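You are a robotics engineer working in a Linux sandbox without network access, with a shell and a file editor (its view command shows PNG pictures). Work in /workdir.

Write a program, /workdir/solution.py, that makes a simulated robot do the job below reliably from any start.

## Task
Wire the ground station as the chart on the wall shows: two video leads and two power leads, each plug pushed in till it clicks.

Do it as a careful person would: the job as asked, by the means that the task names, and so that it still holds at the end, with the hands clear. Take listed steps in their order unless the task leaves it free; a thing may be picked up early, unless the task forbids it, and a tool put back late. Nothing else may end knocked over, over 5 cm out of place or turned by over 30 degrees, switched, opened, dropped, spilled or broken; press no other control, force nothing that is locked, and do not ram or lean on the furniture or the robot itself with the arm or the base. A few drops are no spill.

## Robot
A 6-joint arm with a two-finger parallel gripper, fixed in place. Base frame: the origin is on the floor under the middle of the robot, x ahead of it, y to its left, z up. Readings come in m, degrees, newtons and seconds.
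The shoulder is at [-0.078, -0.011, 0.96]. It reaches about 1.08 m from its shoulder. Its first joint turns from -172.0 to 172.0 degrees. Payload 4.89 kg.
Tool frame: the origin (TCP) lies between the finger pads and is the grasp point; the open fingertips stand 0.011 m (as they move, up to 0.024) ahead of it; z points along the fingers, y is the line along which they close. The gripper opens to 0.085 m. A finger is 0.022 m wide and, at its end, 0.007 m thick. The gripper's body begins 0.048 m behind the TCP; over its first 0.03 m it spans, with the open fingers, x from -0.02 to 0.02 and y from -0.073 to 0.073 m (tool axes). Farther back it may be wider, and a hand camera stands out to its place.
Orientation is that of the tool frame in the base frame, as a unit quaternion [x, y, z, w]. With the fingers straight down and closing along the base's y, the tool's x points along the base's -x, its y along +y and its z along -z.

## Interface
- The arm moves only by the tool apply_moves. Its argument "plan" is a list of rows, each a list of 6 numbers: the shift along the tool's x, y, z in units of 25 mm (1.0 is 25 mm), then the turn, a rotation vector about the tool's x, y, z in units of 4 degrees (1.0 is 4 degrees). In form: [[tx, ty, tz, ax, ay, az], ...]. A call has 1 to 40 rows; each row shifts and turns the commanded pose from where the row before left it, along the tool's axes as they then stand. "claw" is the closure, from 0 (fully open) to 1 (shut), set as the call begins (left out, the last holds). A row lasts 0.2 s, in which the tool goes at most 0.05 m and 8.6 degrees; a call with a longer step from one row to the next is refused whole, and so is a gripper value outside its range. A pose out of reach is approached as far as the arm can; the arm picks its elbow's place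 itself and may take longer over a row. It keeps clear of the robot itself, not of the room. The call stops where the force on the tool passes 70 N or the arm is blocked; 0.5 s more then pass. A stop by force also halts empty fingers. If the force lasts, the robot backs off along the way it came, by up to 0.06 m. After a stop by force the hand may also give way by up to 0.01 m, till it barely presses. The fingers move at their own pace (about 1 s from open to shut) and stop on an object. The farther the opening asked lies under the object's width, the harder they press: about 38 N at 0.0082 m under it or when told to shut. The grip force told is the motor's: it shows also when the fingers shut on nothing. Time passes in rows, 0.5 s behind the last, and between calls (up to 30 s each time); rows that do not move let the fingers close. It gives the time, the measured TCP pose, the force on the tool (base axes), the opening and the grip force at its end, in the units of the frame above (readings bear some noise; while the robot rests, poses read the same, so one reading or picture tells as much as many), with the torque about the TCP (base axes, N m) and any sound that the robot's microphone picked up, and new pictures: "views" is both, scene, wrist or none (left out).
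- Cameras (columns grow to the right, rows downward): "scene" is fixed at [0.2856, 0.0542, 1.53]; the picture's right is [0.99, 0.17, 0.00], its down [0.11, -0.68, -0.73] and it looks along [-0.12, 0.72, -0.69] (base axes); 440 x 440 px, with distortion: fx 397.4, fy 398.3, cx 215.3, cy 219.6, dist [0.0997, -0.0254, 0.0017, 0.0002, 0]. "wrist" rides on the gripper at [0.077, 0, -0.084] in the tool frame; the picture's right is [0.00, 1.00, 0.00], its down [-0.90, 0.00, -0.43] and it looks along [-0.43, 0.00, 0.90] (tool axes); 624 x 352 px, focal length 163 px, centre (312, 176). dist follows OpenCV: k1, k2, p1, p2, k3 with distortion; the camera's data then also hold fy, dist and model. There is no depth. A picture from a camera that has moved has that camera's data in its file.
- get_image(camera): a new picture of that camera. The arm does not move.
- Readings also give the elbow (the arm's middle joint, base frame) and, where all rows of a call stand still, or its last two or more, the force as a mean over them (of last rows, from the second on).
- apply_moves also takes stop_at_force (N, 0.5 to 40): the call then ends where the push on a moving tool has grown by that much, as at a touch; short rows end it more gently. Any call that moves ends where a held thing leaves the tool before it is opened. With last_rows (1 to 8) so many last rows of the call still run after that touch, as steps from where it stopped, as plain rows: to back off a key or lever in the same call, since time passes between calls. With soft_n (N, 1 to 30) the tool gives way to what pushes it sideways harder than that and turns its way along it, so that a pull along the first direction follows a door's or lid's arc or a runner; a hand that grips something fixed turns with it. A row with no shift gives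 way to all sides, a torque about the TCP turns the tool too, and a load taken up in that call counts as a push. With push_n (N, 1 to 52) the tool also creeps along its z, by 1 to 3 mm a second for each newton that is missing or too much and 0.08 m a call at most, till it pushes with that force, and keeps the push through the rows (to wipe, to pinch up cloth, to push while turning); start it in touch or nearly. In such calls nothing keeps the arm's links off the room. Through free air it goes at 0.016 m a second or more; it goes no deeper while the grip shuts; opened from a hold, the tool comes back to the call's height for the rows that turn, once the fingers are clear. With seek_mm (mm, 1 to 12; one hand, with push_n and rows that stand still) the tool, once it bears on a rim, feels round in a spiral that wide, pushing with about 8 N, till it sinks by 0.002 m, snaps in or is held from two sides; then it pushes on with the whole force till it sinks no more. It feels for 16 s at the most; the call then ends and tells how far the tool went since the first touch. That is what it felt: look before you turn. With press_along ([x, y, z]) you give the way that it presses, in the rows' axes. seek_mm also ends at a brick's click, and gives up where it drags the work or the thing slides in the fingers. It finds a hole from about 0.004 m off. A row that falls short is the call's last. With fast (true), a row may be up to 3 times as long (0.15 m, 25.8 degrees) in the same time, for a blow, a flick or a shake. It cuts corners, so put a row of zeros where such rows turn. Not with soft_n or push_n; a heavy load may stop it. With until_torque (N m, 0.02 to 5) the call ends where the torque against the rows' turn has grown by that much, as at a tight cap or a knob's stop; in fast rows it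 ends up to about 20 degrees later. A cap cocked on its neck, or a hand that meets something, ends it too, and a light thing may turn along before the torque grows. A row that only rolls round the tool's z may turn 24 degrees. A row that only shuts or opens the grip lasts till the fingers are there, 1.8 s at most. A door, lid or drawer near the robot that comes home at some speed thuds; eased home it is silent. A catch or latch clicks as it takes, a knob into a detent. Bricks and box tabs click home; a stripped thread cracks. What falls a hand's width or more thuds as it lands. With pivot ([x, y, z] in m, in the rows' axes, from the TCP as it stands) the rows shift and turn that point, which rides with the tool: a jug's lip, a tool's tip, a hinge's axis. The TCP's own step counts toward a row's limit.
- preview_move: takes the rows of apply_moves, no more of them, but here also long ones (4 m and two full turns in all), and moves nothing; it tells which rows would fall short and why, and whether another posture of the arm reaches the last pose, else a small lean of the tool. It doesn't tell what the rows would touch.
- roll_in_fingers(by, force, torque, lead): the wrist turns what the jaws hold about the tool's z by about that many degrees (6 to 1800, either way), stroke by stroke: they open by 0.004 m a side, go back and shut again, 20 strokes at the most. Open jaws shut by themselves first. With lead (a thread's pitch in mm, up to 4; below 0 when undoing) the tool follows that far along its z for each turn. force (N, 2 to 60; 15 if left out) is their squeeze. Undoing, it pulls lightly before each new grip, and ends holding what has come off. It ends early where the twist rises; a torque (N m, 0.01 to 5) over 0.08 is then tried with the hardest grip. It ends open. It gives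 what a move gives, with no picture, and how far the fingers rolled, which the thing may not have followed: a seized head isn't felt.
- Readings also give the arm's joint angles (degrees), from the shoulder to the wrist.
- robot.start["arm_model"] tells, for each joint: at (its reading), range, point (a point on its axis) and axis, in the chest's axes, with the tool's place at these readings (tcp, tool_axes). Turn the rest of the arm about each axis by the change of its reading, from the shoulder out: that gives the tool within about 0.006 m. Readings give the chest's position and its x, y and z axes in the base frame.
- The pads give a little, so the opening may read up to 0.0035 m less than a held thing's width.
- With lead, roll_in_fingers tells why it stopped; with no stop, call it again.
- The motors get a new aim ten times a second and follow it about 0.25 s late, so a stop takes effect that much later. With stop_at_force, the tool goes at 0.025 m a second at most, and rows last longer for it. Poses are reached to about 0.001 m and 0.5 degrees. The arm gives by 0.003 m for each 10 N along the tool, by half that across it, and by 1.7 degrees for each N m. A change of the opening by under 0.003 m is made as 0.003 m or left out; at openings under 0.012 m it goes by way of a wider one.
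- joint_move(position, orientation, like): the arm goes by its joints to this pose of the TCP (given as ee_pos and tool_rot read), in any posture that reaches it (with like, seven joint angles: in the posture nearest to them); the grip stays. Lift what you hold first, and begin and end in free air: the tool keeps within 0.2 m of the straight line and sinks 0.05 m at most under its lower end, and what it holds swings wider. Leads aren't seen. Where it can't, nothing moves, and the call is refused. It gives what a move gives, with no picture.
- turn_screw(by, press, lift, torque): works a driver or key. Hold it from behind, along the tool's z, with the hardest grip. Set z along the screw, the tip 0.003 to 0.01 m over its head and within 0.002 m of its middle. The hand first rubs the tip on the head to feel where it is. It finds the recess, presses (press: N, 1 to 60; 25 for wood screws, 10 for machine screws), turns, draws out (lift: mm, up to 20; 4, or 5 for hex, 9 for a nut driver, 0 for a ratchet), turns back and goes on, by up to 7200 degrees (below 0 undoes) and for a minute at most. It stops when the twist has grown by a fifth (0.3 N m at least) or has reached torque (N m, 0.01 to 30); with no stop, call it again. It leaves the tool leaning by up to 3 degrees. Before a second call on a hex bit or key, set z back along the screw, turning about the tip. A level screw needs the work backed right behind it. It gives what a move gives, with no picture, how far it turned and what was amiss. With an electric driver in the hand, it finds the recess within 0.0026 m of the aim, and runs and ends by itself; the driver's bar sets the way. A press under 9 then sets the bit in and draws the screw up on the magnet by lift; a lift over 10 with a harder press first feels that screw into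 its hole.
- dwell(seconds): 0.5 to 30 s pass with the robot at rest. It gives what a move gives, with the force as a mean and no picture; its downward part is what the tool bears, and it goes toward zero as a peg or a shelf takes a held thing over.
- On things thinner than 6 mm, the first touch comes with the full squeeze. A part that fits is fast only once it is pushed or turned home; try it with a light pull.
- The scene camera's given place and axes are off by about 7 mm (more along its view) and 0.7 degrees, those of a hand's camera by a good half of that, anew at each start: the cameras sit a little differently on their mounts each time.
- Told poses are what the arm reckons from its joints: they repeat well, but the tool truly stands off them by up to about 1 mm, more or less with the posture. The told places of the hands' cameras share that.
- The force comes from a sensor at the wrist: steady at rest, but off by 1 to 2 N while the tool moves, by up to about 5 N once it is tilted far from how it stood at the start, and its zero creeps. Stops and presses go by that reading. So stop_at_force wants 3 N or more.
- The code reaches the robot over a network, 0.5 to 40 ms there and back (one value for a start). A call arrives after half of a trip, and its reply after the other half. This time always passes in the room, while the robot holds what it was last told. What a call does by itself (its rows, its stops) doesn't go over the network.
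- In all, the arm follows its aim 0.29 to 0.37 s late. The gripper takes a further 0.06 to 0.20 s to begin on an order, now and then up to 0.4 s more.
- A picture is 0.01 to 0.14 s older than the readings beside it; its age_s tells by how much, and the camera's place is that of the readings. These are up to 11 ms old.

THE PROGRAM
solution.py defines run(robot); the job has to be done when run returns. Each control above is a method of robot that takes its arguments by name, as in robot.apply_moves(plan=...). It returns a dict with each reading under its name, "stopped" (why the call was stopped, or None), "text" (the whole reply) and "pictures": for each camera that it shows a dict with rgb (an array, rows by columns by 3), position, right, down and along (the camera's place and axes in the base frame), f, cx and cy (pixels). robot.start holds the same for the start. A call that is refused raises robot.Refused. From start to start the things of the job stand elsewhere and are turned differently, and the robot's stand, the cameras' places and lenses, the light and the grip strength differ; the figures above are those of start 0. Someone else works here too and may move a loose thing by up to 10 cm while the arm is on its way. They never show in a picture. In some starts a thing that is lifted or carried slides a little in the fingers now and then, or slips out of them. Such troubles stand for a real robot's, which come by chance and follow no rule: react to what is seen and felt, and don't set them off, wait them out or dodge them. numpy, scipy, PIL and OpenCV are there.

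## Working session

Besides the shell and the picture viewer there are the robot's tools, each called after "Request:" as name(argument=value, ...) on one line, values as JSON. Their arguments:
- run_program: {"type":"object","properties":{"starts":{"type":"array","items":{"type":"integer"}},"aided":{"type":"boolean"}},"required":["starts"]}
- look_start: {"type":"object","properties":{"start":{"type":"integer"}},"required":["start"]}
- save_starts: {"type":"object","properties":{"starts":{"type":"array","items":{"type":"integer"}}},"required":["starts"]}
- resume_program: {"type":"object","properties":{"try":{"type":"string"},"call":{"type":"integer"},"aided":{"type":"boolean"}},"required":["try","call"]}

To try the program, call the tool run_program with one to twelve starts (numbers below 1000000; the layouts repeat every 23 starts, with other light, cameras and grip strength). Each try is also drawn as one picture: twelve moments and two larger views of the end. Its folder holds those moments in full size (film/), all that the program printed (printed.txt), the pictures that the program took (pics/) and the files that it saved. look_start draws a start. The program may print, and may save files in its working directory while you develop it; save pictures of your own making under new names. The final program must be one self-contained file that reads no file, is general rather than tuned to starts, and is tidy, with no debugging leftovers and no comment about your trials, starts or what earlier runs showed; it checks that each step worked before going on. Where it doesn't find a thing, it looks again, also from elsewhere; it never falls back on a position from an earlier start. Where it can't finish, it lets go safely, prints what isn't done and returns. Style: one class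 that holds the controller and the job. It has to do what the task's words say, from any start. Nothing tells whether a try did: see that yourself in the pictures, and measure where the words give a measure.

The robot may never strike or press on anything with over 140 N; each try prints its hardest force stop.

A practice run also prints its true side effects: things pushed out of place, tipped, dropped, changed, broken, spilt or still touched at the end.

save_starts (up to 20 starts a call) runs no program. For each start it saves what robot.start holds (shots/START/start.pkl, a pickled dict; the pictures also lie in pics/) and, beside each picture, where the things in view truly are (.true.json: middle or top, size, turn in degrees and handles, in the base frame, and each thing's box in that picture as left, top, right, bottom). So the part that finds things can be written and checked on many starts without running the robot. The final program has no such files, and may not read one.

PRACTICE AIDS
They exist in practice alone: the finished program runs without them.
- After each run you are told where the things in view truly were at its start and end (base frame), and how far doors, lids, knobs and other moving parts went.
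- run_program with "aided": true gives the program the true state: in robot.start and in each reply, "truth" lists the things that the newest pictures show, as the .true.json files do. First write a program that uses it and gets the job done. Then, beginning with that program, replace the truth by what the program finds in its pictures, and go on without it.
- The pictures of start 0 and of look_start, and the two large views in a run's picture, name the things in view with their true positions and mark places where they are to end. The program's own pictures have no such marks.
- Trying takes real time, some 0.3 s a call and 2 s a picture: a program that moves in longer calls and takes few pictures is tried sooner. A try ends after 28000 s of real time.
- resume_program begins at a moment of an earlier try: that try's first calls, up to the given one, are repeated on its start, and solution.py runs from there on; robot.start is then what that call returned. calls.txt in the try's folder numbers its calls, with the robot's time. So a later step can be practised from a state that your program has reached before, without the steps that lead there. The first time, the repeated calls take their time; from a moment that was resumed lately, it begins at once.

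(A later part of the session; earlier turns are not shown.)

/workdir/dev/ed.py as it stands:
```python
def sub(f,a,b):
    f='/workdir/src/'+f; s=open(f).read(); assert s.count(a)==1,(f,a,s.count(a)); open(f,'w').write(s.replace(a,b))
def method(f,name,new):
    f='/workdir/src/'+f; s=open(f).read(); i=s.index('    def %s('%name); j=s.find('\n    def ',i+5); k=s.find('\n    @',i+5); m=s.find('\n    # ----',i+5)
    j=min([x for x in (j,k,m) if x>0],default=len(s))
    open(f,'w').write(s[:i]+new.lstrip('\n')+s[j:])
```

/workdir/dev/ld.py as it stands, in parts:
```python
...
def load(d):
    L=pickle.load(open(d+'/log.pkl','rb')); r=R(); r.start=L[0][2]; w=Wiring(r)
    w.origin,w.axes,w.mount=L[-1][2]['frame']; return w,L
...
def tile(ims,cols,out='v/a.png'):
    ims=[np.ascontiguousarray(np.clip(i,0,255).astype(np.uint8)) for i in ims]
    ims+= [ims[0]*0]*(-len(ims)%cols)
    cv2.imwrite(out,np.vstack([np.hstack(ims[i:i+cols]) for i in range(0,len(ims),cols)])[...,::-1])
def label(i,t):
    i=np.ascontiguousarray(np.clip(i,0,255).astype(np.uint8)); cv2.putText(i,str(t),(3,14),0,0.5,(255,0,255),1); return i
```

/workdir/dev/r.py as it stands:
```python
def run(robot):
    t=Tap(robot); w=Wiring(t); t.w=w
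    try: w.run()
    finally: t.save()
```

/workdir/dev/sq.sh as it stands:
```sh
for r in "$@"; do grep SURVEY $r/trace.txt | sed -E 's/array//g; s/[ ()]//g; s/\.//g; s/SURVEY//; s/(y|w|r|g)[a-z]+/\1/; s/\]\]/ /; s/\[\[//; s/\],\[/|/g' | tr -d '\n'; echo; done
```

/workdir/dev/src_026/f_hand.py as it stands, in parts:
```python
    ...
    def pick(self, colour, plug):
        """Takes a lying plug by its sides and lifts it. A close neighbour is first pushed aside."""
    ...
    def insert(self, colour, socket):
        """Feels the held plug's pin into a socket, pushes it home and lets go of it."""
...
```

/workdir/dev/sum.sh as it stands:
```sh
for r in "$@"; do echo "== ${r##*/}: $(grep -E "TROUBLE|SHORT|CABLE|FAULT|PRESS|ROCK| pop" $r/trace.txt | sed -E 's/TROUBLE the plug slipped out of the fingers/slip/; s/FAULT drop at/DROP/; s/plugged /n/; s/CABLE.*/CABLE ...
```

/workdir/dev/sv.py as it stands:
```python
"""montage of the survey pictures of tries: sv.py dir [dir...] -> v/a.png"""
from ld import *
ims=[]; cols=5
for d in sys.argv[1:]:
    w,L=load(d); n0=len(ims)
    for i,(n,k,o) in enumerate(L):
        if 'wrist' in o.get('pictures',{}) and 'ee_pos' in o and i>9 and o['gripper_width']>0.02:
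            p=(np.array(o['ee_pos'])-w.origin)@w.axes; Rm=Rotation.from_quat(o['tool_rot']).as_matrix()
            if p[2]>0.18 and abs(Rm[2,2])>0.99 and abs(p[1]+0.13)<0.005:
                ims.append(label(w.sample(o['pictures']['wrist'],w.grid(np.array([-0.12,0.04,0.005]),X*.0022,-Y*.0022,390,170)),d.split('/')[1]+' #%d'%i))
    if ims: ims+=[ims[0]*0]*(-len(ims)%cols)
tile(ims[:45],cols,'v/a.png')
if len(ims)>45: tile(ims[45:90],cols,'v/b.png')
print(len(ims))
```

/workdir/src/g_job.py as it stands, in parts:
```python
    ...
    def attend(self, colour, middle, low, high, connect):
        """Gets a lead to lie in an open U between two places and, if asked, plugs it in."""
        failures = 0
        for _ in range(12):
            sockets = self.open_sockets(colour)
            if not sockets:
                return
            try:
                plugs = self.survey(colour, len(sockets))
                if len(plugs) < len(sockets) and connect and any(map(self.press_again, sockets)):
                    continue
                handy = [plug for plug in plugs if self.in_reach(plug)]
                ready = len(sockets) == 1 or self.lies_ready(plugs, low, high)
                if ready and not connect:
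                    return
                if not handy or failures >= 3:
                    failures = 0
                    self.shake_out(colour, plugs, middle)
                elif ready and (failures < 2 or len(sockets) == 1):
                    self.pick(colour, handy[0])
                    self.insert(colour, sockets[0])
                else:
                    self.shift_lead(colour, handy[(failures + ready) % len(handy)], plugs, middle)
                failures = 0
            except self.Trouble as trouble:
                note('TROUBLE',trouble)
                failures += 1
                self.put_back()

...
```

View /workdir/v/a.png

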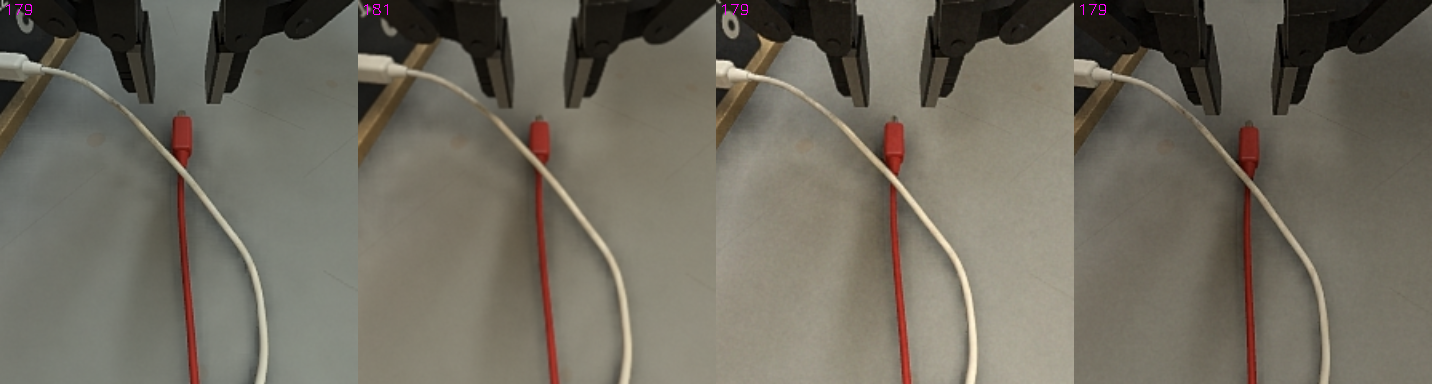

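```bash
cd /workdir && sed -n '/#183 /,/#192 /p' runs/027_start1/trace.txt | grep "#" | cut -c1-130; cd dev; python3 - <<'E'
from ld import *
import os; os.chdir('/workdir')
w,L=load('runs/027_start1')
tile([label(L[i][2]['pictures']['wrist']['rgb'][::-1,::-1],i) for i in (171,177,186,192)],2)
E
```

```text
  #183 apply t=391 p=[ 371.  -121.7   66.7] hd=-83.7 tilt=11.7 F=[-0.7 -0.  -1.2] w=12.8 {} 3  
  #184 apply t=397 p=[249.9 -81.9 106. ] hd=-0.1 tilt=12.2 F=[ 0.1 -0.7 -0.9] w=13.2 {'stop_at_force': 7} 11  
  #185 apply t=399 p=[250.4 -40.6  66.2] hd=0.3 tilt=11.9 F=[-0.4 -0.4 -1. ] w=13.2 {} 4  
  #186 apply t=400 p=[249.7 -36.1  67. ] hd=-0.1 tilt=12.1 F=[-0.5 -0.5 -1.2] w=13.2 {'views': 'wrist'} 2  
  #187 apply t=402 p=[249.7 -24.9  66.4] hd=-0.1 tilt=11.6 F=[-0.4 -9.4  0.2] w=12.8 {'stop_at_force': 18} 8  
  #188 apply t=404 p=[249.9 -19.   66.5] hd=-0.1 tilt=11.3 F=[  2.1 -19.4   2.5] w=12.8 {'stop_at_force': 24} 5  snap
  #189 apply t=406 p=[249.9 -19.   66.4] hd=0.0 tilt=11.4 F=[ 0.1 -0.6 -1.1] w=25.6 {'claw': 0.7} 3  
  #190 apply t=408 p=[249.2 -27.4  86.2] hd=-0.0 tilt=12.3 F=[ 0.1 -0.1 -0.9] w=25.6 {} 3  
  #191 apply t=408 p=[249.4 -27.7 115.7] hd=-0.0 tilt=12.3 F=[-0.5 -0.2 -1.2] w=25.6 {} 1  
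  #192 apply t=411 p=[ 580.5 -130.   240.6] hd=0.2 tilt=0.1 F=[-0.9  0.4 -0.8] w=25.6 {'views': 'wrist', 'claw': 0.7} 11  
```

View /workdir/v/a.png

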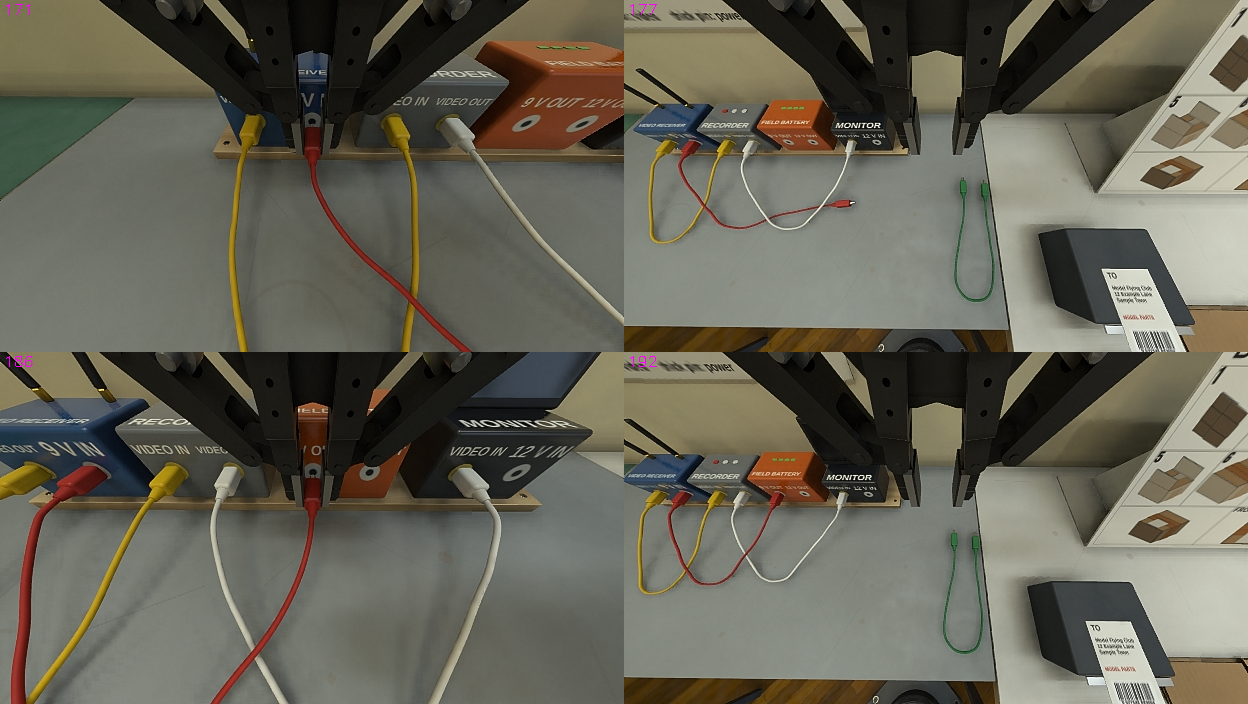

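```bash
cd /workdir/dev && python3 - <<'E'
from ed import *
sub('g_job.py','''                    self.pick(colour, handy[0])
                    self.insert(colour, sockets[0])
''','''                    far = self.pick(colour, handy[0])[0] - self.SOCKETS[sockets[0], 0] > 0.36
                    self.insert(colour, sockets[-1] if far else sockets[0])
''')
E
cd .. && sh dev/build.sh dev/r.py
```

```text
(no output)
```

Request:
run_program(starts=[14,22], aided=true)

```text
start 14: the program ran to its end; ended at 494 s after 224 calls; force stops 0; side effects: none; picture: runs/028_start14/film.png
truly, at the start (base frame, m): yellow video lead middle [0.302, 0.391, 0.743]; yellow video plug middle [0.368, 0.49, 0.746], turned -45.0 degrees; yellow video plug middle [0.4, 0.458, 0.746], turned -45.0 degrees; white video lead middle [0.088, 0.573, 0.743]; white video plug middle [0.158, 0.666, 0.746], turned -44.0 degrees; white video plug middle [0.19, 0.636, 0.746], turned -52.0 degrees; red power lead middle [0.114, 0.536, 0.745]; red power plug middle [0.236, 0.569, 0.746], turned -79.0 degrees; red power plug middle [0.219, 0.52, 0.746], turned -80.0 degrees; green power lead middle [0.033, 0.61, 0.744]; green power plug middle [0.086, 0.725, 0.746], turned -29.0 degrees; green power plug middle [0.11, 0.68, 0.746], turned -27.0 degrees
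truly, at the end (base frame, m): yellow video lead middle [0.082, 0.69, 0.763]; yellow video plug middle [0.117, 0.812, 0.786], turned -45.0 degrees; yellow video plug middle [0.206, 0.723, 0.786], turned -45.0 degrees; white video lead middle [0.244, 0.542, 0.762]; white video plug middle [0.243, 0.687, 0.786], turned -45.0 degrees; white video plug middle [0.39, 0.54, 0.786], turned -45.0 degrees; red power lead middle [0.159, 0.64, 0.772]; red power plug middle [0.292, 0.633, 0.786], turned -45.0 degrees; red power plug middle [0.152, 0.773, 0.785], turned -45.0 degrees; green power lead middle [0.301, 0.472, 0.763]; green power plug middle [0.329, 0.597, 0.786], turned -45.0 degrees; green power plug middle [0.425, 0.501, 0.786], turned -45.0 degrees
truly, parts that move: brown carton left top flap turns from 90 (shut) to 0 (open) degrees: 0 at the start, 0 to 0 on the way, 0 at the end
All eight plugs are in.

start 22: the program ran to its end; ended at 489 s after 233 calls; force stops 0; side effects: none; picture: runs/028_start22/film.png
truly, at the start (base frame, m): yellow video lead middle [0.33, 0.427, 0.743]; yellow video plug middle [0.434, 0.485, 0.746], turned -72.0 degrees; yellow video plug middle [0.449, 0.441, 0.746], turned -72.0 degrees; white video lead middle [0.227, 0.549, 0.744]; white video plug middle [0.289, 0.648, 0.746], turned -44.0 degrees; white video plug middle [0.326, 0.619, 0.747], turned -44.0 degrees; red power lead middle [0.294, 0.54, 0.744]; red power plug middle [0.397, 0.596, 0.746], turned -72.0 degrees; red power plug middle [0.411, 0.552, 0.746], turned -72.0 degrees; green power lead middle [0.164, 0.591, 0.744]; green power plug middle [0.168, 0.705, 0.746], turned -7.0 degrees; green power plug middle [0.211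, 0.697, 0.746], turned -19.0 degrees
truly, at the end (base frame, m): yellow video lead middle [0.188, 0.725, 0.764]; yellow video plug middle [0.223, 0.847, 0.786], turned -45.0 degrees; yellow video plug middle [0.312, 0.759, 0.786], turned -45.0 degrees; white video lead middle [0.367, 0.593, 0.765]; white video plug middle [0.349, 0.722, 0.786], turned 135.0 degrees; white video plug middle [0.496, 0.575, 0.786], turned 135.0 degrees; red power lead middle [0.267, 0.675, 0.772]; red power plug middle [0.399, 0.669, 0.786], turned -45.0 degrees; red power plug middle [0.259, 0.809, 0.786], turned -45.0 degrees; green power lead middle [0.407, 0.508, 0.763]; green power plug middle [0.435, 0.632, 0.786], turned -45.0 degrees; green power plug middle [0.531, 0.537, 0.786], turned -45.0 degrees
All eight plugs are in.
```

```bash
cd /workdir && ls && ls runs | tail -20 && sh dev/sum.sh runs/028_* ; sh dev/sq.sh runs/028_*; python3 dev/sv.py runs/028_start14 runs/028_start22
```

```text
dev
pics
runs
shots
solution.py
src
start0
v
018_start100
019_start100
020_start105
021_start106
022_start2
023_start100
024_start105
025_start2
026_start0
026_start10
026_start19
026_start22
026_start4
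026_start6
027_start1
027_start10
027_start13
027_start8
028_start14
028_start22
== 028_start14: 
== 028_start22: blocked 4.7;ROCK -3;ROCK 0;ROCK 3;
r278,-145,-35|255,-99,-34 r511,-86,-1|569,-85,-14 w175,-87,-6|131,-88,3 w266,-85,-0|310,-98,-3 g88,-110,18|38,-95,18 g618,-85,-3|661,-90,-6 y452,-64,-2|406,-64,-1 y120,-93,1|76,-86,0 y120,-94,2|76,-86,0 y121,-92,-10 w267,-85,-1|311,-97,-3 w311,-95,-23 r569,-85,-14|511,-86,-2 r555,-86,-68 g618,-85,-3|661,-89,-5 g611,-99,-75 
r300,-67,-27|341,-88,-28 r553,-78,-2|509,-84,-0 w160,-103,77|202,-87,55 w269,-81,28|338,-73,-13 g89,-148,100|97,-115,112 g617,-84,-2|661,-85,1 y446,-141,-29|405,-121,-28 y75,-85,1|119,-90,4 y119,-90,3|75,-85,1 y120,-88,-11 w338,-73,-14|269,-85,29|629,-109,-179 w330,-76,-62 r553,-78,-2|509,-84,-0 r542,-78,-62 g618,-84,-2|661,-85,1 g611,-95,-71 
40
```

```bash
cd /workdir && wc -l src/*.py && cat src/a_head.py src/b_move.py src/c_cam.py; cat dev/build.sh; cat dev/r.py
```

```text
   42 src/a_head.py
   49 src/b_move.py
   52 src/c_cam.py
  144 src/d_station.py
   33 src/d_tchart.py
  124 src/e_plugs.py
  221 src/f_hand.py
   79 src/g_job.py
  744 total
"""Wires the ground station as its wall chart shows.

All places are in the station's frame: the origin lies on the table under the leftmost
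socket, x runs along the sockets, y into the wall and z up. A heading is a turn about z
from that y, in degrees.
"""
import contextlib
import itertools

import cv2
import numpy as np
from scipy.optimize import least_squares
from scipy.spatial.transform import Rotation

X, Y, Z = np.eye(3)


class Wiring:
    SOCKETS = np.array([[x, 0, 0.047] for x in (0, 0.052, 0.125, 0.177, 0.25, 0.302, 0.385, 0.437)])
    RING = 0.0092
    RECEIVER = ((-0.026, 0.078), (0, 0.072), (0.014, 0.082))
    BATTERY = ((0.224, 0.328), (0, 0.072), (0.014, 0.09))
    TINTS = {"yellow": (1.44, 1.14, 0.18), "red": (1.15, 0.36, 0.29), "green": (0.39, 0.89, 0.49)}
    PINS = {"yellow": 0.014, "white": 0.014, "red": 0.01, "green": 0.01}
    LYING = 0.0065
    TILT = 12
    AJAR, SPREAD = 0.7, 0.42

    class Trouble(Exception):
        """A step did not work."""

    def __init__(self, robot):
        self.robot = robot
        self.reading = robot.start
        self.origin, self.axes = np.zeros(3), np.eye(3)
        self.mount = np.zeros(6)
        self.held = self.taken_from = None
        self.wiring = {}
        self.plugged = set()
        self.tugged = False
        self.near = {}

    # ---- moving

    @staticmethod
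    def way(heading):
        return np.array([-np.sin(np.radians(heading)), np.cos(np.radians(heading)), 0])

    @staticmethod
    def attitude(heading, tilt):
        """Tool axes with the fingers leaning toward a heading and the camera behind them."""
        upright = np.column_stack([-Y, -X, -Z])
        return Rotation.from_euler("xz", [tilt, heading], degrees=True).as_matrix() @ upright

    def set_station(self, pose):
        self.origin = np.array(pose[:3])
        self.axes = Rotation.from_rotvec(Z * pose[3]).as_matrix()

    @property
    def place(self):
        return (np.array(self.reading["ee_pos"]) - self.origin) @ self.axes

    @property
    def turn(self):
        return self.axes.T @ Rotation.from_quat(self.reading["tool_rot"]).as_matrix()

    def heard(self, sound):
        return sound in str(self.reading.get("heard"))

    def move(self, place, turn=None, step=0.04, rest=0, smooth=False, **options):
        """Goes straight to a pose. Returns whether it got there."""
        start = self.turn
        shift = np.asarray(place) - self.place
        spin = np.zeros(3) if turn is None else Rotation.from_matrix(start.T @ turn).as_rotvec()
        count = max(1, np.linalg.norm(shift) / step, np.degrees(np.linalg.norm(spin)) / (4 if smooth else 8))
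        shares = np.linspace(0, 1, min(int(np.ceil(count)), 40 - rest) + 1)
        if smooth:
            shares -= np.sin(2 * np.pi * shares) / (2 * np.pi)
        plan = []
        for done, share in zip(shares, np.diff(shares)):
            axes = start @ Rotation.from_rotvec(spin * done).as_matrix()
            plan.append((np.r_[shift @ axes / 0.025, np.degrees(spin) / 4] * share).tolist())
        self.reading = self.robot.apply_moves(plan=plan + [[0] * 6] * rest, **options)
        note('      SHORT',((place-self.place)*1000).round()) if np.linalg.norm(place-self.place)>0.012 and not self.reading["stopped"] else 0
        self.tugged |= self.heard("pop")
        return not self.reading["stopped"] and np.linalg.norm(place - self.place) < 0.015

    def look(self, place, heading, tilt, **options):
        self.move(place, self.attitude(heading, tilt), rest=1, views="wrist", **options)
        return self.reading["pictures"]["wrist"]

    # ---- cameras

    def camera(self, picture):
        """Place and axes of a picture's camera, the hand camera's true mount allowed for."""
        axes = np.column_stack([picture[key] for key in ("right", "down", "along")])
        axes = Rotation.from_matrix(axes).as_matrix()
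        place = picture["position"] + axes @ self.mount[:3]
        axes = axes @ Rotation.from_rotvec(self.mount[3:]).as_matrix()
        return (place - self.origin) @ self.axes, self.axes.T @ axes

    @staticmethod
    def lens(picture):
        matrix = np.array([[picture["f"], 0, picture["cx"] - 0.5],
                           [0, picture.get("fy", picture["f"]), picture["cy"] - 0.5], [0, 0, 1]])
        return matrix, np.array(picture.get("dist", np.zeros(5)), float)

    def project(self, picture, points):
        place, axes = self.camera(picture)
        matrix, (k1, k2, p1, p2, k3) = self.lens(picture)
        local = (points - place) @ axes
        depth = np.maximum(local[..., 2], 1e-3)
        x, y = local[..., 0] / depth, local[..., 1] / depth
        r = x * x + y * y
        gain = 1 + r * (k1 + r * (k2 + r * k3))
        bent = np.stack([x * gain + 2 * p1 * x * y + p2 * (r + 2 * x * x),
                         y * gain + 2 * p2 * x * y + p1 * (r + 2 * y * y)], -1)
        return bent * np.diag(matrix)[:2] + matrix[:2, 2]

    def rays(self, picture, pixels):
        flat = cv2.undistortPoints(np.array(pixels, float).reshape(-1, 1, 2), *self.lens(picture))[:, 0]
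        return np.column_stack([flat, np.ones(len(flat))]) @ self.camera(picture)[1].T

    def sample(self, picture, points, image=None):
        """The picture's values at a grid of points; zero outside it."""
        image = picture["rgb"] if image is None else image
        pixels = np.clip(self.project(picture, points), -9, 9999).astype(np.float32)
        return cv2.remap(image.astype(np.float32), pixels, None, cv2.INTER_LINEAR)

    @staticmethod
    def grid(corner, across, down, columns, rows):
        return corner + np.arange(columns)[:, None] * across + np.arange(rows)[:, None, None] * down

    @staticmethod
    def ramp(value, low, high):
        return np.clip((value - low) / (high - low), 0, 1)

    @staticmethod
    def peaks(scores, spacing, least, count):
        """Column and row of the highest local maxima."""
        top = (scores >= cv2.dilate(scores, np.ones((spacing, spacing)))) & (scores > least)
        return np.argwhere(top)[np.argsort(-scores[top])[:count], ::-1]

cd /workdir; cat src/*.py dev/dbg.py $1 > solution.py
def run(robot):
    t=Tap(robot); w=Wiring(t); t.w=w
    try: w.run()
    finally: t.save()
```

```bash
cd /workdir && cat src/d_station.py src/d_tchart.py src/e_plugs.py
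```

```text
    # ---- finding the station

    def device_patches(self, rgb, least):
        """Masks of the largest patches in the receiver's blue and in the battery's orange."""
        r, g, b = np.log(cv2.GaussianBlur(rgb.astype(np.float32), (0, 0), 0.7) + 6).transpose(2, 0, 1)
        found = []
        for mask in ((b - r > 0.38) & (b - g > 0.12), (r - g > 0.63) & (g - b > 0.43) & (r > 4.3)):
            mask = cv2.morphologyEx(mask.astype(np.uint8), cv2.MORPH_CLOSE, np.ones((7, 7)))
            _, labels, stats, _ = cv2.connectedComponentsWithStats(mask)
            found.append([labels == k for k in np.argsort(-stats[1:, 4])[:3] + 1 if stats[k, 4] > least])
        return found

    def pose_from_pair(self, picture, pixels, left, span):
        """The station's pose, given the pixels of its point `left` and of one `span` to the right."""
        rays = self.rays(picture, pixels)
        if rays[:, 2].max() > -0.1:
            return None
        rays = rays / -rays[:, 2:]
        ends = self.camera(picture)[0] + rays * span / np.linalg.norm(rays[1] - rays[0])
        ends = ends @ self.axes.T + self.origin
        yaw = np.arctan2(*(ends[1] - ends[0])[1::-1])
        return np.r_[ends[0] - Rotation.from_rotvec(Z * yaw).apply(left), yaw]

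    def rough_poses(self, picture):
        """Poses that suit a blue and an orange box. The lowest is first: the chart looks alike."""
        found = []
        for masks in itertools.product(*self.device_patches(picture["rgb"], 80)):
            middles = [np.argwhere(mask).mean(0)[::-1] for mask in masks]
            pose = self.pose_from_pair(picture, middles, [0.026, 0.025, 0.065], 0.25)
            if pose is None:
                continue
            self.set_station(pose)
            overlap = 0
            for mask, box in zip(masks, (self.RECEIVER, self.BATTERY)):
                corners = self.project(picture, np.array(list(itertools.product(*box))))
                outline = cv2.convexHull(np.clip(corners, -999, 999).astype(np.int32))
                drawn = cv2.fillConvexPoly(np.zeros(mask.shape, np.uint8), outline, 1) > 0
                overlap += (drawn & mask).sum() / (drawn | mask).sum() / 2
            if overlap > 0.25 and self.origin @ self.axes[:, 1] > 0:
                found.append(pose)
        return sorted(found, key=lambda pose: pose[2])

    def ring_scores(self, picture, corner, pitch, columns, rows):
        """How much each point of a grid on the station's face looks like a socket's ring."""
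        half = round(0.013 / pitch)
        points = self.grid(corner - half * pitch * (X + Z), X * pitch, Z * pitch,
                           columns + 2 * half, rows + 2 * half)
        radius = np.hypot(*np.mgrid[-half:half + 1, -half:half + 1]) * pitch
        ring = ((radius < self.RING) & (radius > 0.003)).astype(np.float32)
        blur = 0.005 * np.linalg.norm(self.camera(picture)[0] - points.mean((0, 1))) / pitch
        green = self.sample(picture, points)[..., 1]
        scores = cv2.matchTemplate(green, cv2.GaussianBlur(ring, (0, 0), blur), cv2.TM_CCOEFF_NORMED)
        return scores, points[half:-half, half:-half]

    def match_rings(self, picture):
        """Sets the station's pose by its row of rings. Returns whether the row was there."""
        scores, points = self.ring_scores(picture, np.array([-0.12, 0, -0.05]), 0.0015, 450, 130)
        spots = self.peaks(scores, 9, 0.5, 16)
        pixels = self.project(picture, points[spots[:, 1], spots[:, 0]])
        best, best_score = None, 5.5
        for (a, b), (i, j) in itertools.product(itertools.permutations(range(len(spots)), 2),
                                                ((0, 7), (1, 6), (0, 5), (2, 7))):
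            span = self.SOCKETS[j, 0] - self.SOCKETS[i, 0]
            if abs((spots[b, 0] - spots[a, 0]) * 0.0015 / span - 1) > 0.3:
                continue
            pose = self.pose_from_pair(picture, pixels[[a, b]], self.SOCKETS[i], span)
            if pose is None:
                continue
            sockets = Rotation.from_rotvec(Z * pose[3]).apply(self.SOCKETS) + pose[:3]
            expected = self.project(picture, (sockets - self.origin) @ self.axes)
            misses = np.linalg.norm(expected[:, None] - pixels, axis=2).min(1)
            score = np.exp(-(misses / 2.5) ** 2).sum()
            if score > best_score:
                best, best_score = pose, score
        if best is not None:
            self.set_station(best)
        return best is not None

    def ring_pixel(self, picture, socket, reach):
        """The pixel of the middle of a socket's ring, or None if it is not plainly seen."""
        count = round(2 * reach / 0.0005)
        scores, points = self.ring_scores(picture, socket - reach * (X + Z), 0.0005, count, count)
        if scores.max() < 0.75:
            return None
        middle = points[np.unravel_index(scores.argmax(), scores.shape)]
        angles = np.linspace(0, 2 * np.pi, 48, endpoint=False)
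        basis = np.column_stack([np.cos(angles), np.sin(angles), np.cos(2 * angles), np.sin(2 * angles),
                                 np.ones(48)])
        spokes = (basis[:, :2] @ [X, Z])[:, None] * np.arange(0.006, 0.0135, 0.0001)[:, None]
        for _ in range(3):
            green = self.sample(picture, middle + spokes)[..., 1]
            inside, outside = green[:, :8].mean(1, keepdims=True), green[:, -8:].mean(1, keepdims=True)
            if (inside - outside).min() < 5:
                return None
            rim = self.ramp(green, outside, inside).sum(1) * 0.0001
            fit = np.linalg.lstsq(basis, rim, rcond=None)[0]
            middle = middle + fit[:2] @ [X, Z]
        return self.project(picture, middle) if np.std(rim - basis @ fit) < 0.0002 else None

    def adjust(self, pictures, reach):
        """Fits the station's pose and the hand camera's mount to the rings. Returns how many fit."""
        seen = [(picture, socket, self.ring_pixel(picture, socket, reach))
                for picture in pictures for socket in self.SOCKETS]
        seen = [entry for entry in seen if entry[2] is not None]

        def misfit(values):
            self.set_station(values[:4])
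            self.mount = values[4:]
            errors = [self.project(picture, socket) - pixel for picture, socket, pixel in seen]
            return np.concatenate(errors + [self.mount * [30, 30, 30, 20, 20, 20]])

        first = np.r_[self.origin, np.arctan2(self.axes[1, 0], self.axes[0, 0]), self.mount]
        fit = least_squares(misfit, first, loss="soft_l1", f_scale=0.3, x_scale=0.01)
        return int((np.linalg.norm(misfit(fit.x)[:-6].reshape(-1, 2), axis=1) < 0.6).sum())

    def approach_station(self):
        """Brings the hand camera before the station. Returns a picture that shows its rings."""
        for swing in (0.4, -0.8, 0.4, 0):
            picture = self.robot.get_image(camera="scene")["pictures"]["scene"]
            for place in ([0.22, -0.27, 0.28], [0.22, -0.14, 0.21], [0.22, -0.12, 0.17]):
                poses = self.rough_poses(picture)
                if not poses:
                    break
                self.set_station(poses[0])
                picture = self.look(place, 0, 30, claw=1)
                if self.match_rings(picture):
                    return picture
            self.set_station(np.zeros(4))
            aside = Rotation.from_rotvec(Z * swing).as_matrix()
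            self.move(aside @ self.place * [0.9, 0.9, 1] + 0.03 * Z, aside @ self.turn)
        raise self.Trouble("the station was not found")

    def find_station(self):
        pictures = [self.approach_station()]
        views = [([0.22, -0.11, 0.14], 0, 35), ([0.05, -0.07, 0.1], -35, 30), ([0.11, -0.04, 0.08], 0, 20),
                 ([0.22, -0.08, 0.09], 0, 55), ([0.39, -0.07, 0.1], 35, 30), ([0.33, -0.04, 0.08], 0, 20),
                 ([0.25, -0.04, 0.14], 0, 0), ([0.17, -0.09, 0.11], 20, 40), ([0.3, -0.09, 0.11], -20, 35)]
        for view in views:
            pictures.append(self.look(*view))
            self.adjust(pictures, 0.016 if len(pictures) < 4 else 0.007)
            if len(pictures) >= 7 and self.adjust(pictures, 0.003) >= 24:
                return
        raise self.Trouble("the sockets could not be measured")

    # ---- reading the chart

    def chart_lines(self, picture):
        """How much of each colour leaves each socket on the chart; nothing if it is not in view."""
        rgb = self.sample(picture, self.grid(np.array([-0.15, 0.14, 0.55]), X * 0.001, -Z * 0.001, 750, 400))
        blue, orange = self.device_patches(rgb, 3000)
        if not blue or not orange:
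            return {}
        left, right = (np.median(np.nonzero(masks[0])[1]) for masks in (blue, orange))
        panel = (right - left) / 2
        foot = np.flatnonzero(blue[0].sum(1) > 0.4 * panel).max(initial=0)
        strip = rgb[foot + 8:foot + 24]
        if not 80 < panel < 150 or len(strip) < 16:
            return {}
        maps = self.tints(strip, np.median(strip[:, int(left):int(right)], (0, 1)))
        columns = [left + panel * (socket // 2 + 0.46 * (socket % 2 - 0.5)) for socket in range(8)]
        windows = np.abs(np.arange(750)[:, None] - columns) < 10.5
        return {colour: maps[colour].mean(0) @ windows for colour in self.TINTS}

    def read_chart(self):
        """Finds the two sockets of each lead. White, hard to tell from paper, has those left over."""
        for place in ([0.22, -0.06, 0.39], [0.17, -0.1, 0.42], [0.27, -0.03, 0.36]):
            wiring = {}
            for colour, amounts in self.chart_lines(self.look(place, 0, 70)).items():
                note('   chart',colour,amounts.round(1))
                third, *ends = np.argsort(amounts)[-3:].tolist()
                if amounts[ends[0]] > 2 * amounts[third] + 0.4:
                    wiring[colour] = sorted(ends)
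            wiring["white"] = sorted(set(range(8)).difference(*wiring.values()))
            if len(wiring["white"]) == 2:
                self.wiring = wiring
                return
        raise self.Trouble("the chart could not be read")
    # ---- seeing the leads

    def tints(self, rgb, ground):
        """How far each pixel has each lead's colour, judged against a grey ground."""
        ratio = (rgb + 2) / (ground + 2)
        chroma = ratio - ratio.mean(-1, keepdims=True)
        size = np.linalg.norm(chroma, axis=-1) + 1e-6
        maps = {"white": self.ramp(ratio.min(-1), 1.03, 1.3) * self.ramp(size, 0.34, 0.24)}
        for colour, tint in self.TINTS.items():
            tint = np.array(tint) - np.mean(tint)
            share = chroma @ tint / np.linalg.norm(tint)
            maps[colour] = np.clip(share / np.linalg.norm(tint), 0, 1.2) * self.ramp(share / size, 0.88, 0.95)
        return maps

    def table_maps(self, picture, points):
        """The leads' colours on a grid over the table, and where that grid shows the table."""
        rgb = self.sample(picture, points)
        pitch = np.linalg.norm(points[0, 1] - points[0, 0])
        ground = cv2.medianBlur(rgb.astype(np.uint8), int(0.025 / pitch) * 2 + 1).astype(np.float32)
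        lit = ground.min(-1) > 35
        ratio = ground / np.median(ground[lit], 0) if lit.any() else ground
        table = (ratio.min(-1) > 0.4) & (np.ptp(ratio, axis=-1) < 0.25 * ratio.max(-1)) & (rgb.max(-1) > 22)
        return {colour: tint * table for colour, tint in self.tints(rgb, ground).items()}, table

    def outline(self, eye, points, plug, blur):
        """A soft silhouette of a plug (x, y, z, heading, pitch), seen from an eye against points."""
        axes = Rotation.from_euler("xz", [plug[4], plug[3]], degrees=True).as_matrix()
        rays = (points - eye) @ axes
        start = (eye - plug[:3]) @ axes
        heights = np.linspace(-0.0045, 0.0045, 5).reshape(-1, 1, 1)
        reach = (heights - start[2]) / rays[..., 2]
        x, y = start[0] + reach * rays[..., 0], start[1] + reach * rays[..., 1]
        side, end = np.abs(x) - 0.0045, np.abs(y) - 0.012
        body = np.hypot(np.maximum(side, 0), np.maximum(end, 0)) + np.minimum(np.maximum(side, end), 0) - 0.002
        radius = np.interp(y, [-0.0245, -0.0235, -0.014], [0.002, 0.0028, 0.0045])
        tail = np.maximum(np.hypot(x, heights) - radius, y)
        return 0.5 - 0.5 * np.tanh(np.minimum(body, tail).min(0) / blur)

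    def fit_plug(self, picture, colour, guess, headings=()):
        """Fits a lying plug near a guess. Returns its pose and how well it matches, 0 to 1."""
        points = self.grid(guess[:3] - [0.055, 0.055, 0], X * 0.001, Y * 0.001, 111, 111)
        maps, table = self.table_maps(picture, points)
        inner = np.s_[17:-17, 17:-17]
        points, seen = points[inner], maps.pop(colour)[inner]
        weight = table[inner] * np.clip(1 - 2 * sum(maps.values())[inner], 0, 1)
        weight = weight * self.ramp(np.linalg.norm(points - guess[:3], axis=-1), 0.038, 0.032)
        eye = self.camera(picture)[0]
        blur = 0.007 * np.linalg.norm(eye - guess[:3])

        def misfit(values):
            model = self.outline(eye, points, np.r_[values[:2], guess[2], values[2], guess[4]], blur)
            gain = (model * seen * weight).sum() / ((model * model * weight).sum() + 1e-6)
            return ((gain * model - seen) * weight).ravel()

        first = min(([*guess[:2], heading] for heading in [guess[3], *headings]),
                    key=lambda values: np.square(misfit(values)).sum())
        fit = least_squares(misfit, first, x_scale=[0.001, 0.001, 3], ftol=1e-3, xtol=None, max_nfev=15)
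        plug = np.r_[fit.x[:2], guess[2], (fit.x[2] + 180) % 360 - 180, guess[4]]
        near = self.outline(eye, points, plug, 0.006) * weight
        model = self.outline(eye, points, plug, blur)
        spread = np.cov(model.ravel(), seen.ravel(), aweights=np.sqrt(near).ravel() + 1e-9)
        strength = self.ramp(spread[0, 1] / (spread[0, 0] + 1e-9), 0.15, 0.4)
        return plug, strength * spread[0, 1] / np.sqrt(spread[0, 0] * spread[1, 1] + 1e-12)

    def table_grid(self, colour):
        """Points over the part of the table where a lead can be told from its ground."""
        columns = 460 if colour == "white" else 495
        return self.grid(np.array([-0.26, -0.36, self.LYING]), X * 0.002, Y * 0.002, columns, 172)

    @staticmethod
    def is_new(plug, plugs):
        return all(np.linalg.norm(plug[:2] - other[:2]) > 0.011 for other in plugs)

    def loose_plugs(self, picture, colour):
        """The plugs of one colour that lie on the table, the best match first."""
        points = self.table_grid(colour)
        blobs = cv2.GaussianBlur(self.table_maps(picture, points)[0][colour], (0, 0), 2.5)
        found = []
        for column, row in self.peaks(blobs, 9, 0.5 * blobs.max() + 0.02, 6):
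            guess = np.r_[points[row, column], 0, 0]
            plug = self.fit_plug(picture, colour, guess, range(20, 360, 20))[0]
            found.append(self.fit_plug(picture, colour, plug, [plug[3] + 180]))
        plugs = []
        for plug, match in sorted(found, key=lambda entry: -entry[1]):
            note('   cand',colour,(plug*[1000,1000,1000,1,1]).round(),round(match,2))
            if match > 0.8 and -0.3 < plug[1] < -0.012 and self.is_new(plug, plugs):
                plugs.append(plug)
        return plugs

    def free_cable(self, picture, colour, liking):
        """The pose of a bit of the lead's cable with room beside it, by a liking for places."""
        points = self.table_grid(colour) - (self.LYING - 0.002) * Z
        maps, table = self.table_maps(picture, points)
        crowd = sum(maps.values()) + ~table
        offsets = self.grid(-0.028 * (X + Y), X * 0.002, Y * 0.002, 29, 29)
        headings = np.arange(-80, 100, 10)
        scores = []
        for heading in headings:
            along, across = np.abs(offsets @ self.way(heading)), np.abs(offsets @ self.way(heading + 90))
            line = (along < 0.016) * self.ramp(across, 0.002, 0.0005)
            sides = (along < 0.016) * (across > 0.005) * (across < 0.022)
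            own = cv2.filter2D(maps[colour], -1, line / line.sum())
            scores.append(own - 4 * cv2.filter2D(crowd, -1, sides / sides.sum()))
        scores = np.array(scores) * (points[..., 1] < -0.07)
        worth = np.where(scores > 0.25, scores + liking(points), -np.inf)
        if np.isinf(worth.max()):
            return None
        k, row, column = np.unravel_index(worth.argmax(), worth.shape)
        return np.r_[points[row, column], headings[k], 0]

    def filled_sockets(self):
        """The sockets before which a plug of the right colour shows."""
        filled = set()
        for x in (0.33, 0.11):
            picture = self.look([x, -0.06, 0.2], 0, 0, claw=1)
            table = self.sample(picture, self.grid(-0.13 * Y, X * 0.005, Y * 0.005, 90, 20))
            for colour, sockets in self.wiring.items():
                for socket in sockets:
                    top = self.grid(self.SOCKETS[socket] + [-0.003, -0.025, 0.0065], X * 0.001, Y * 0.001, 7, 12)
                    tint = self.tints(self.sample(picture, top), np.median(table, (0, 1)))[colour]
                    note('   filled',colour,socket,round(float(tint.mean()),2))
                    if tint.mean() > 0.35:
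                        filled.add(socket)
        return filled
```

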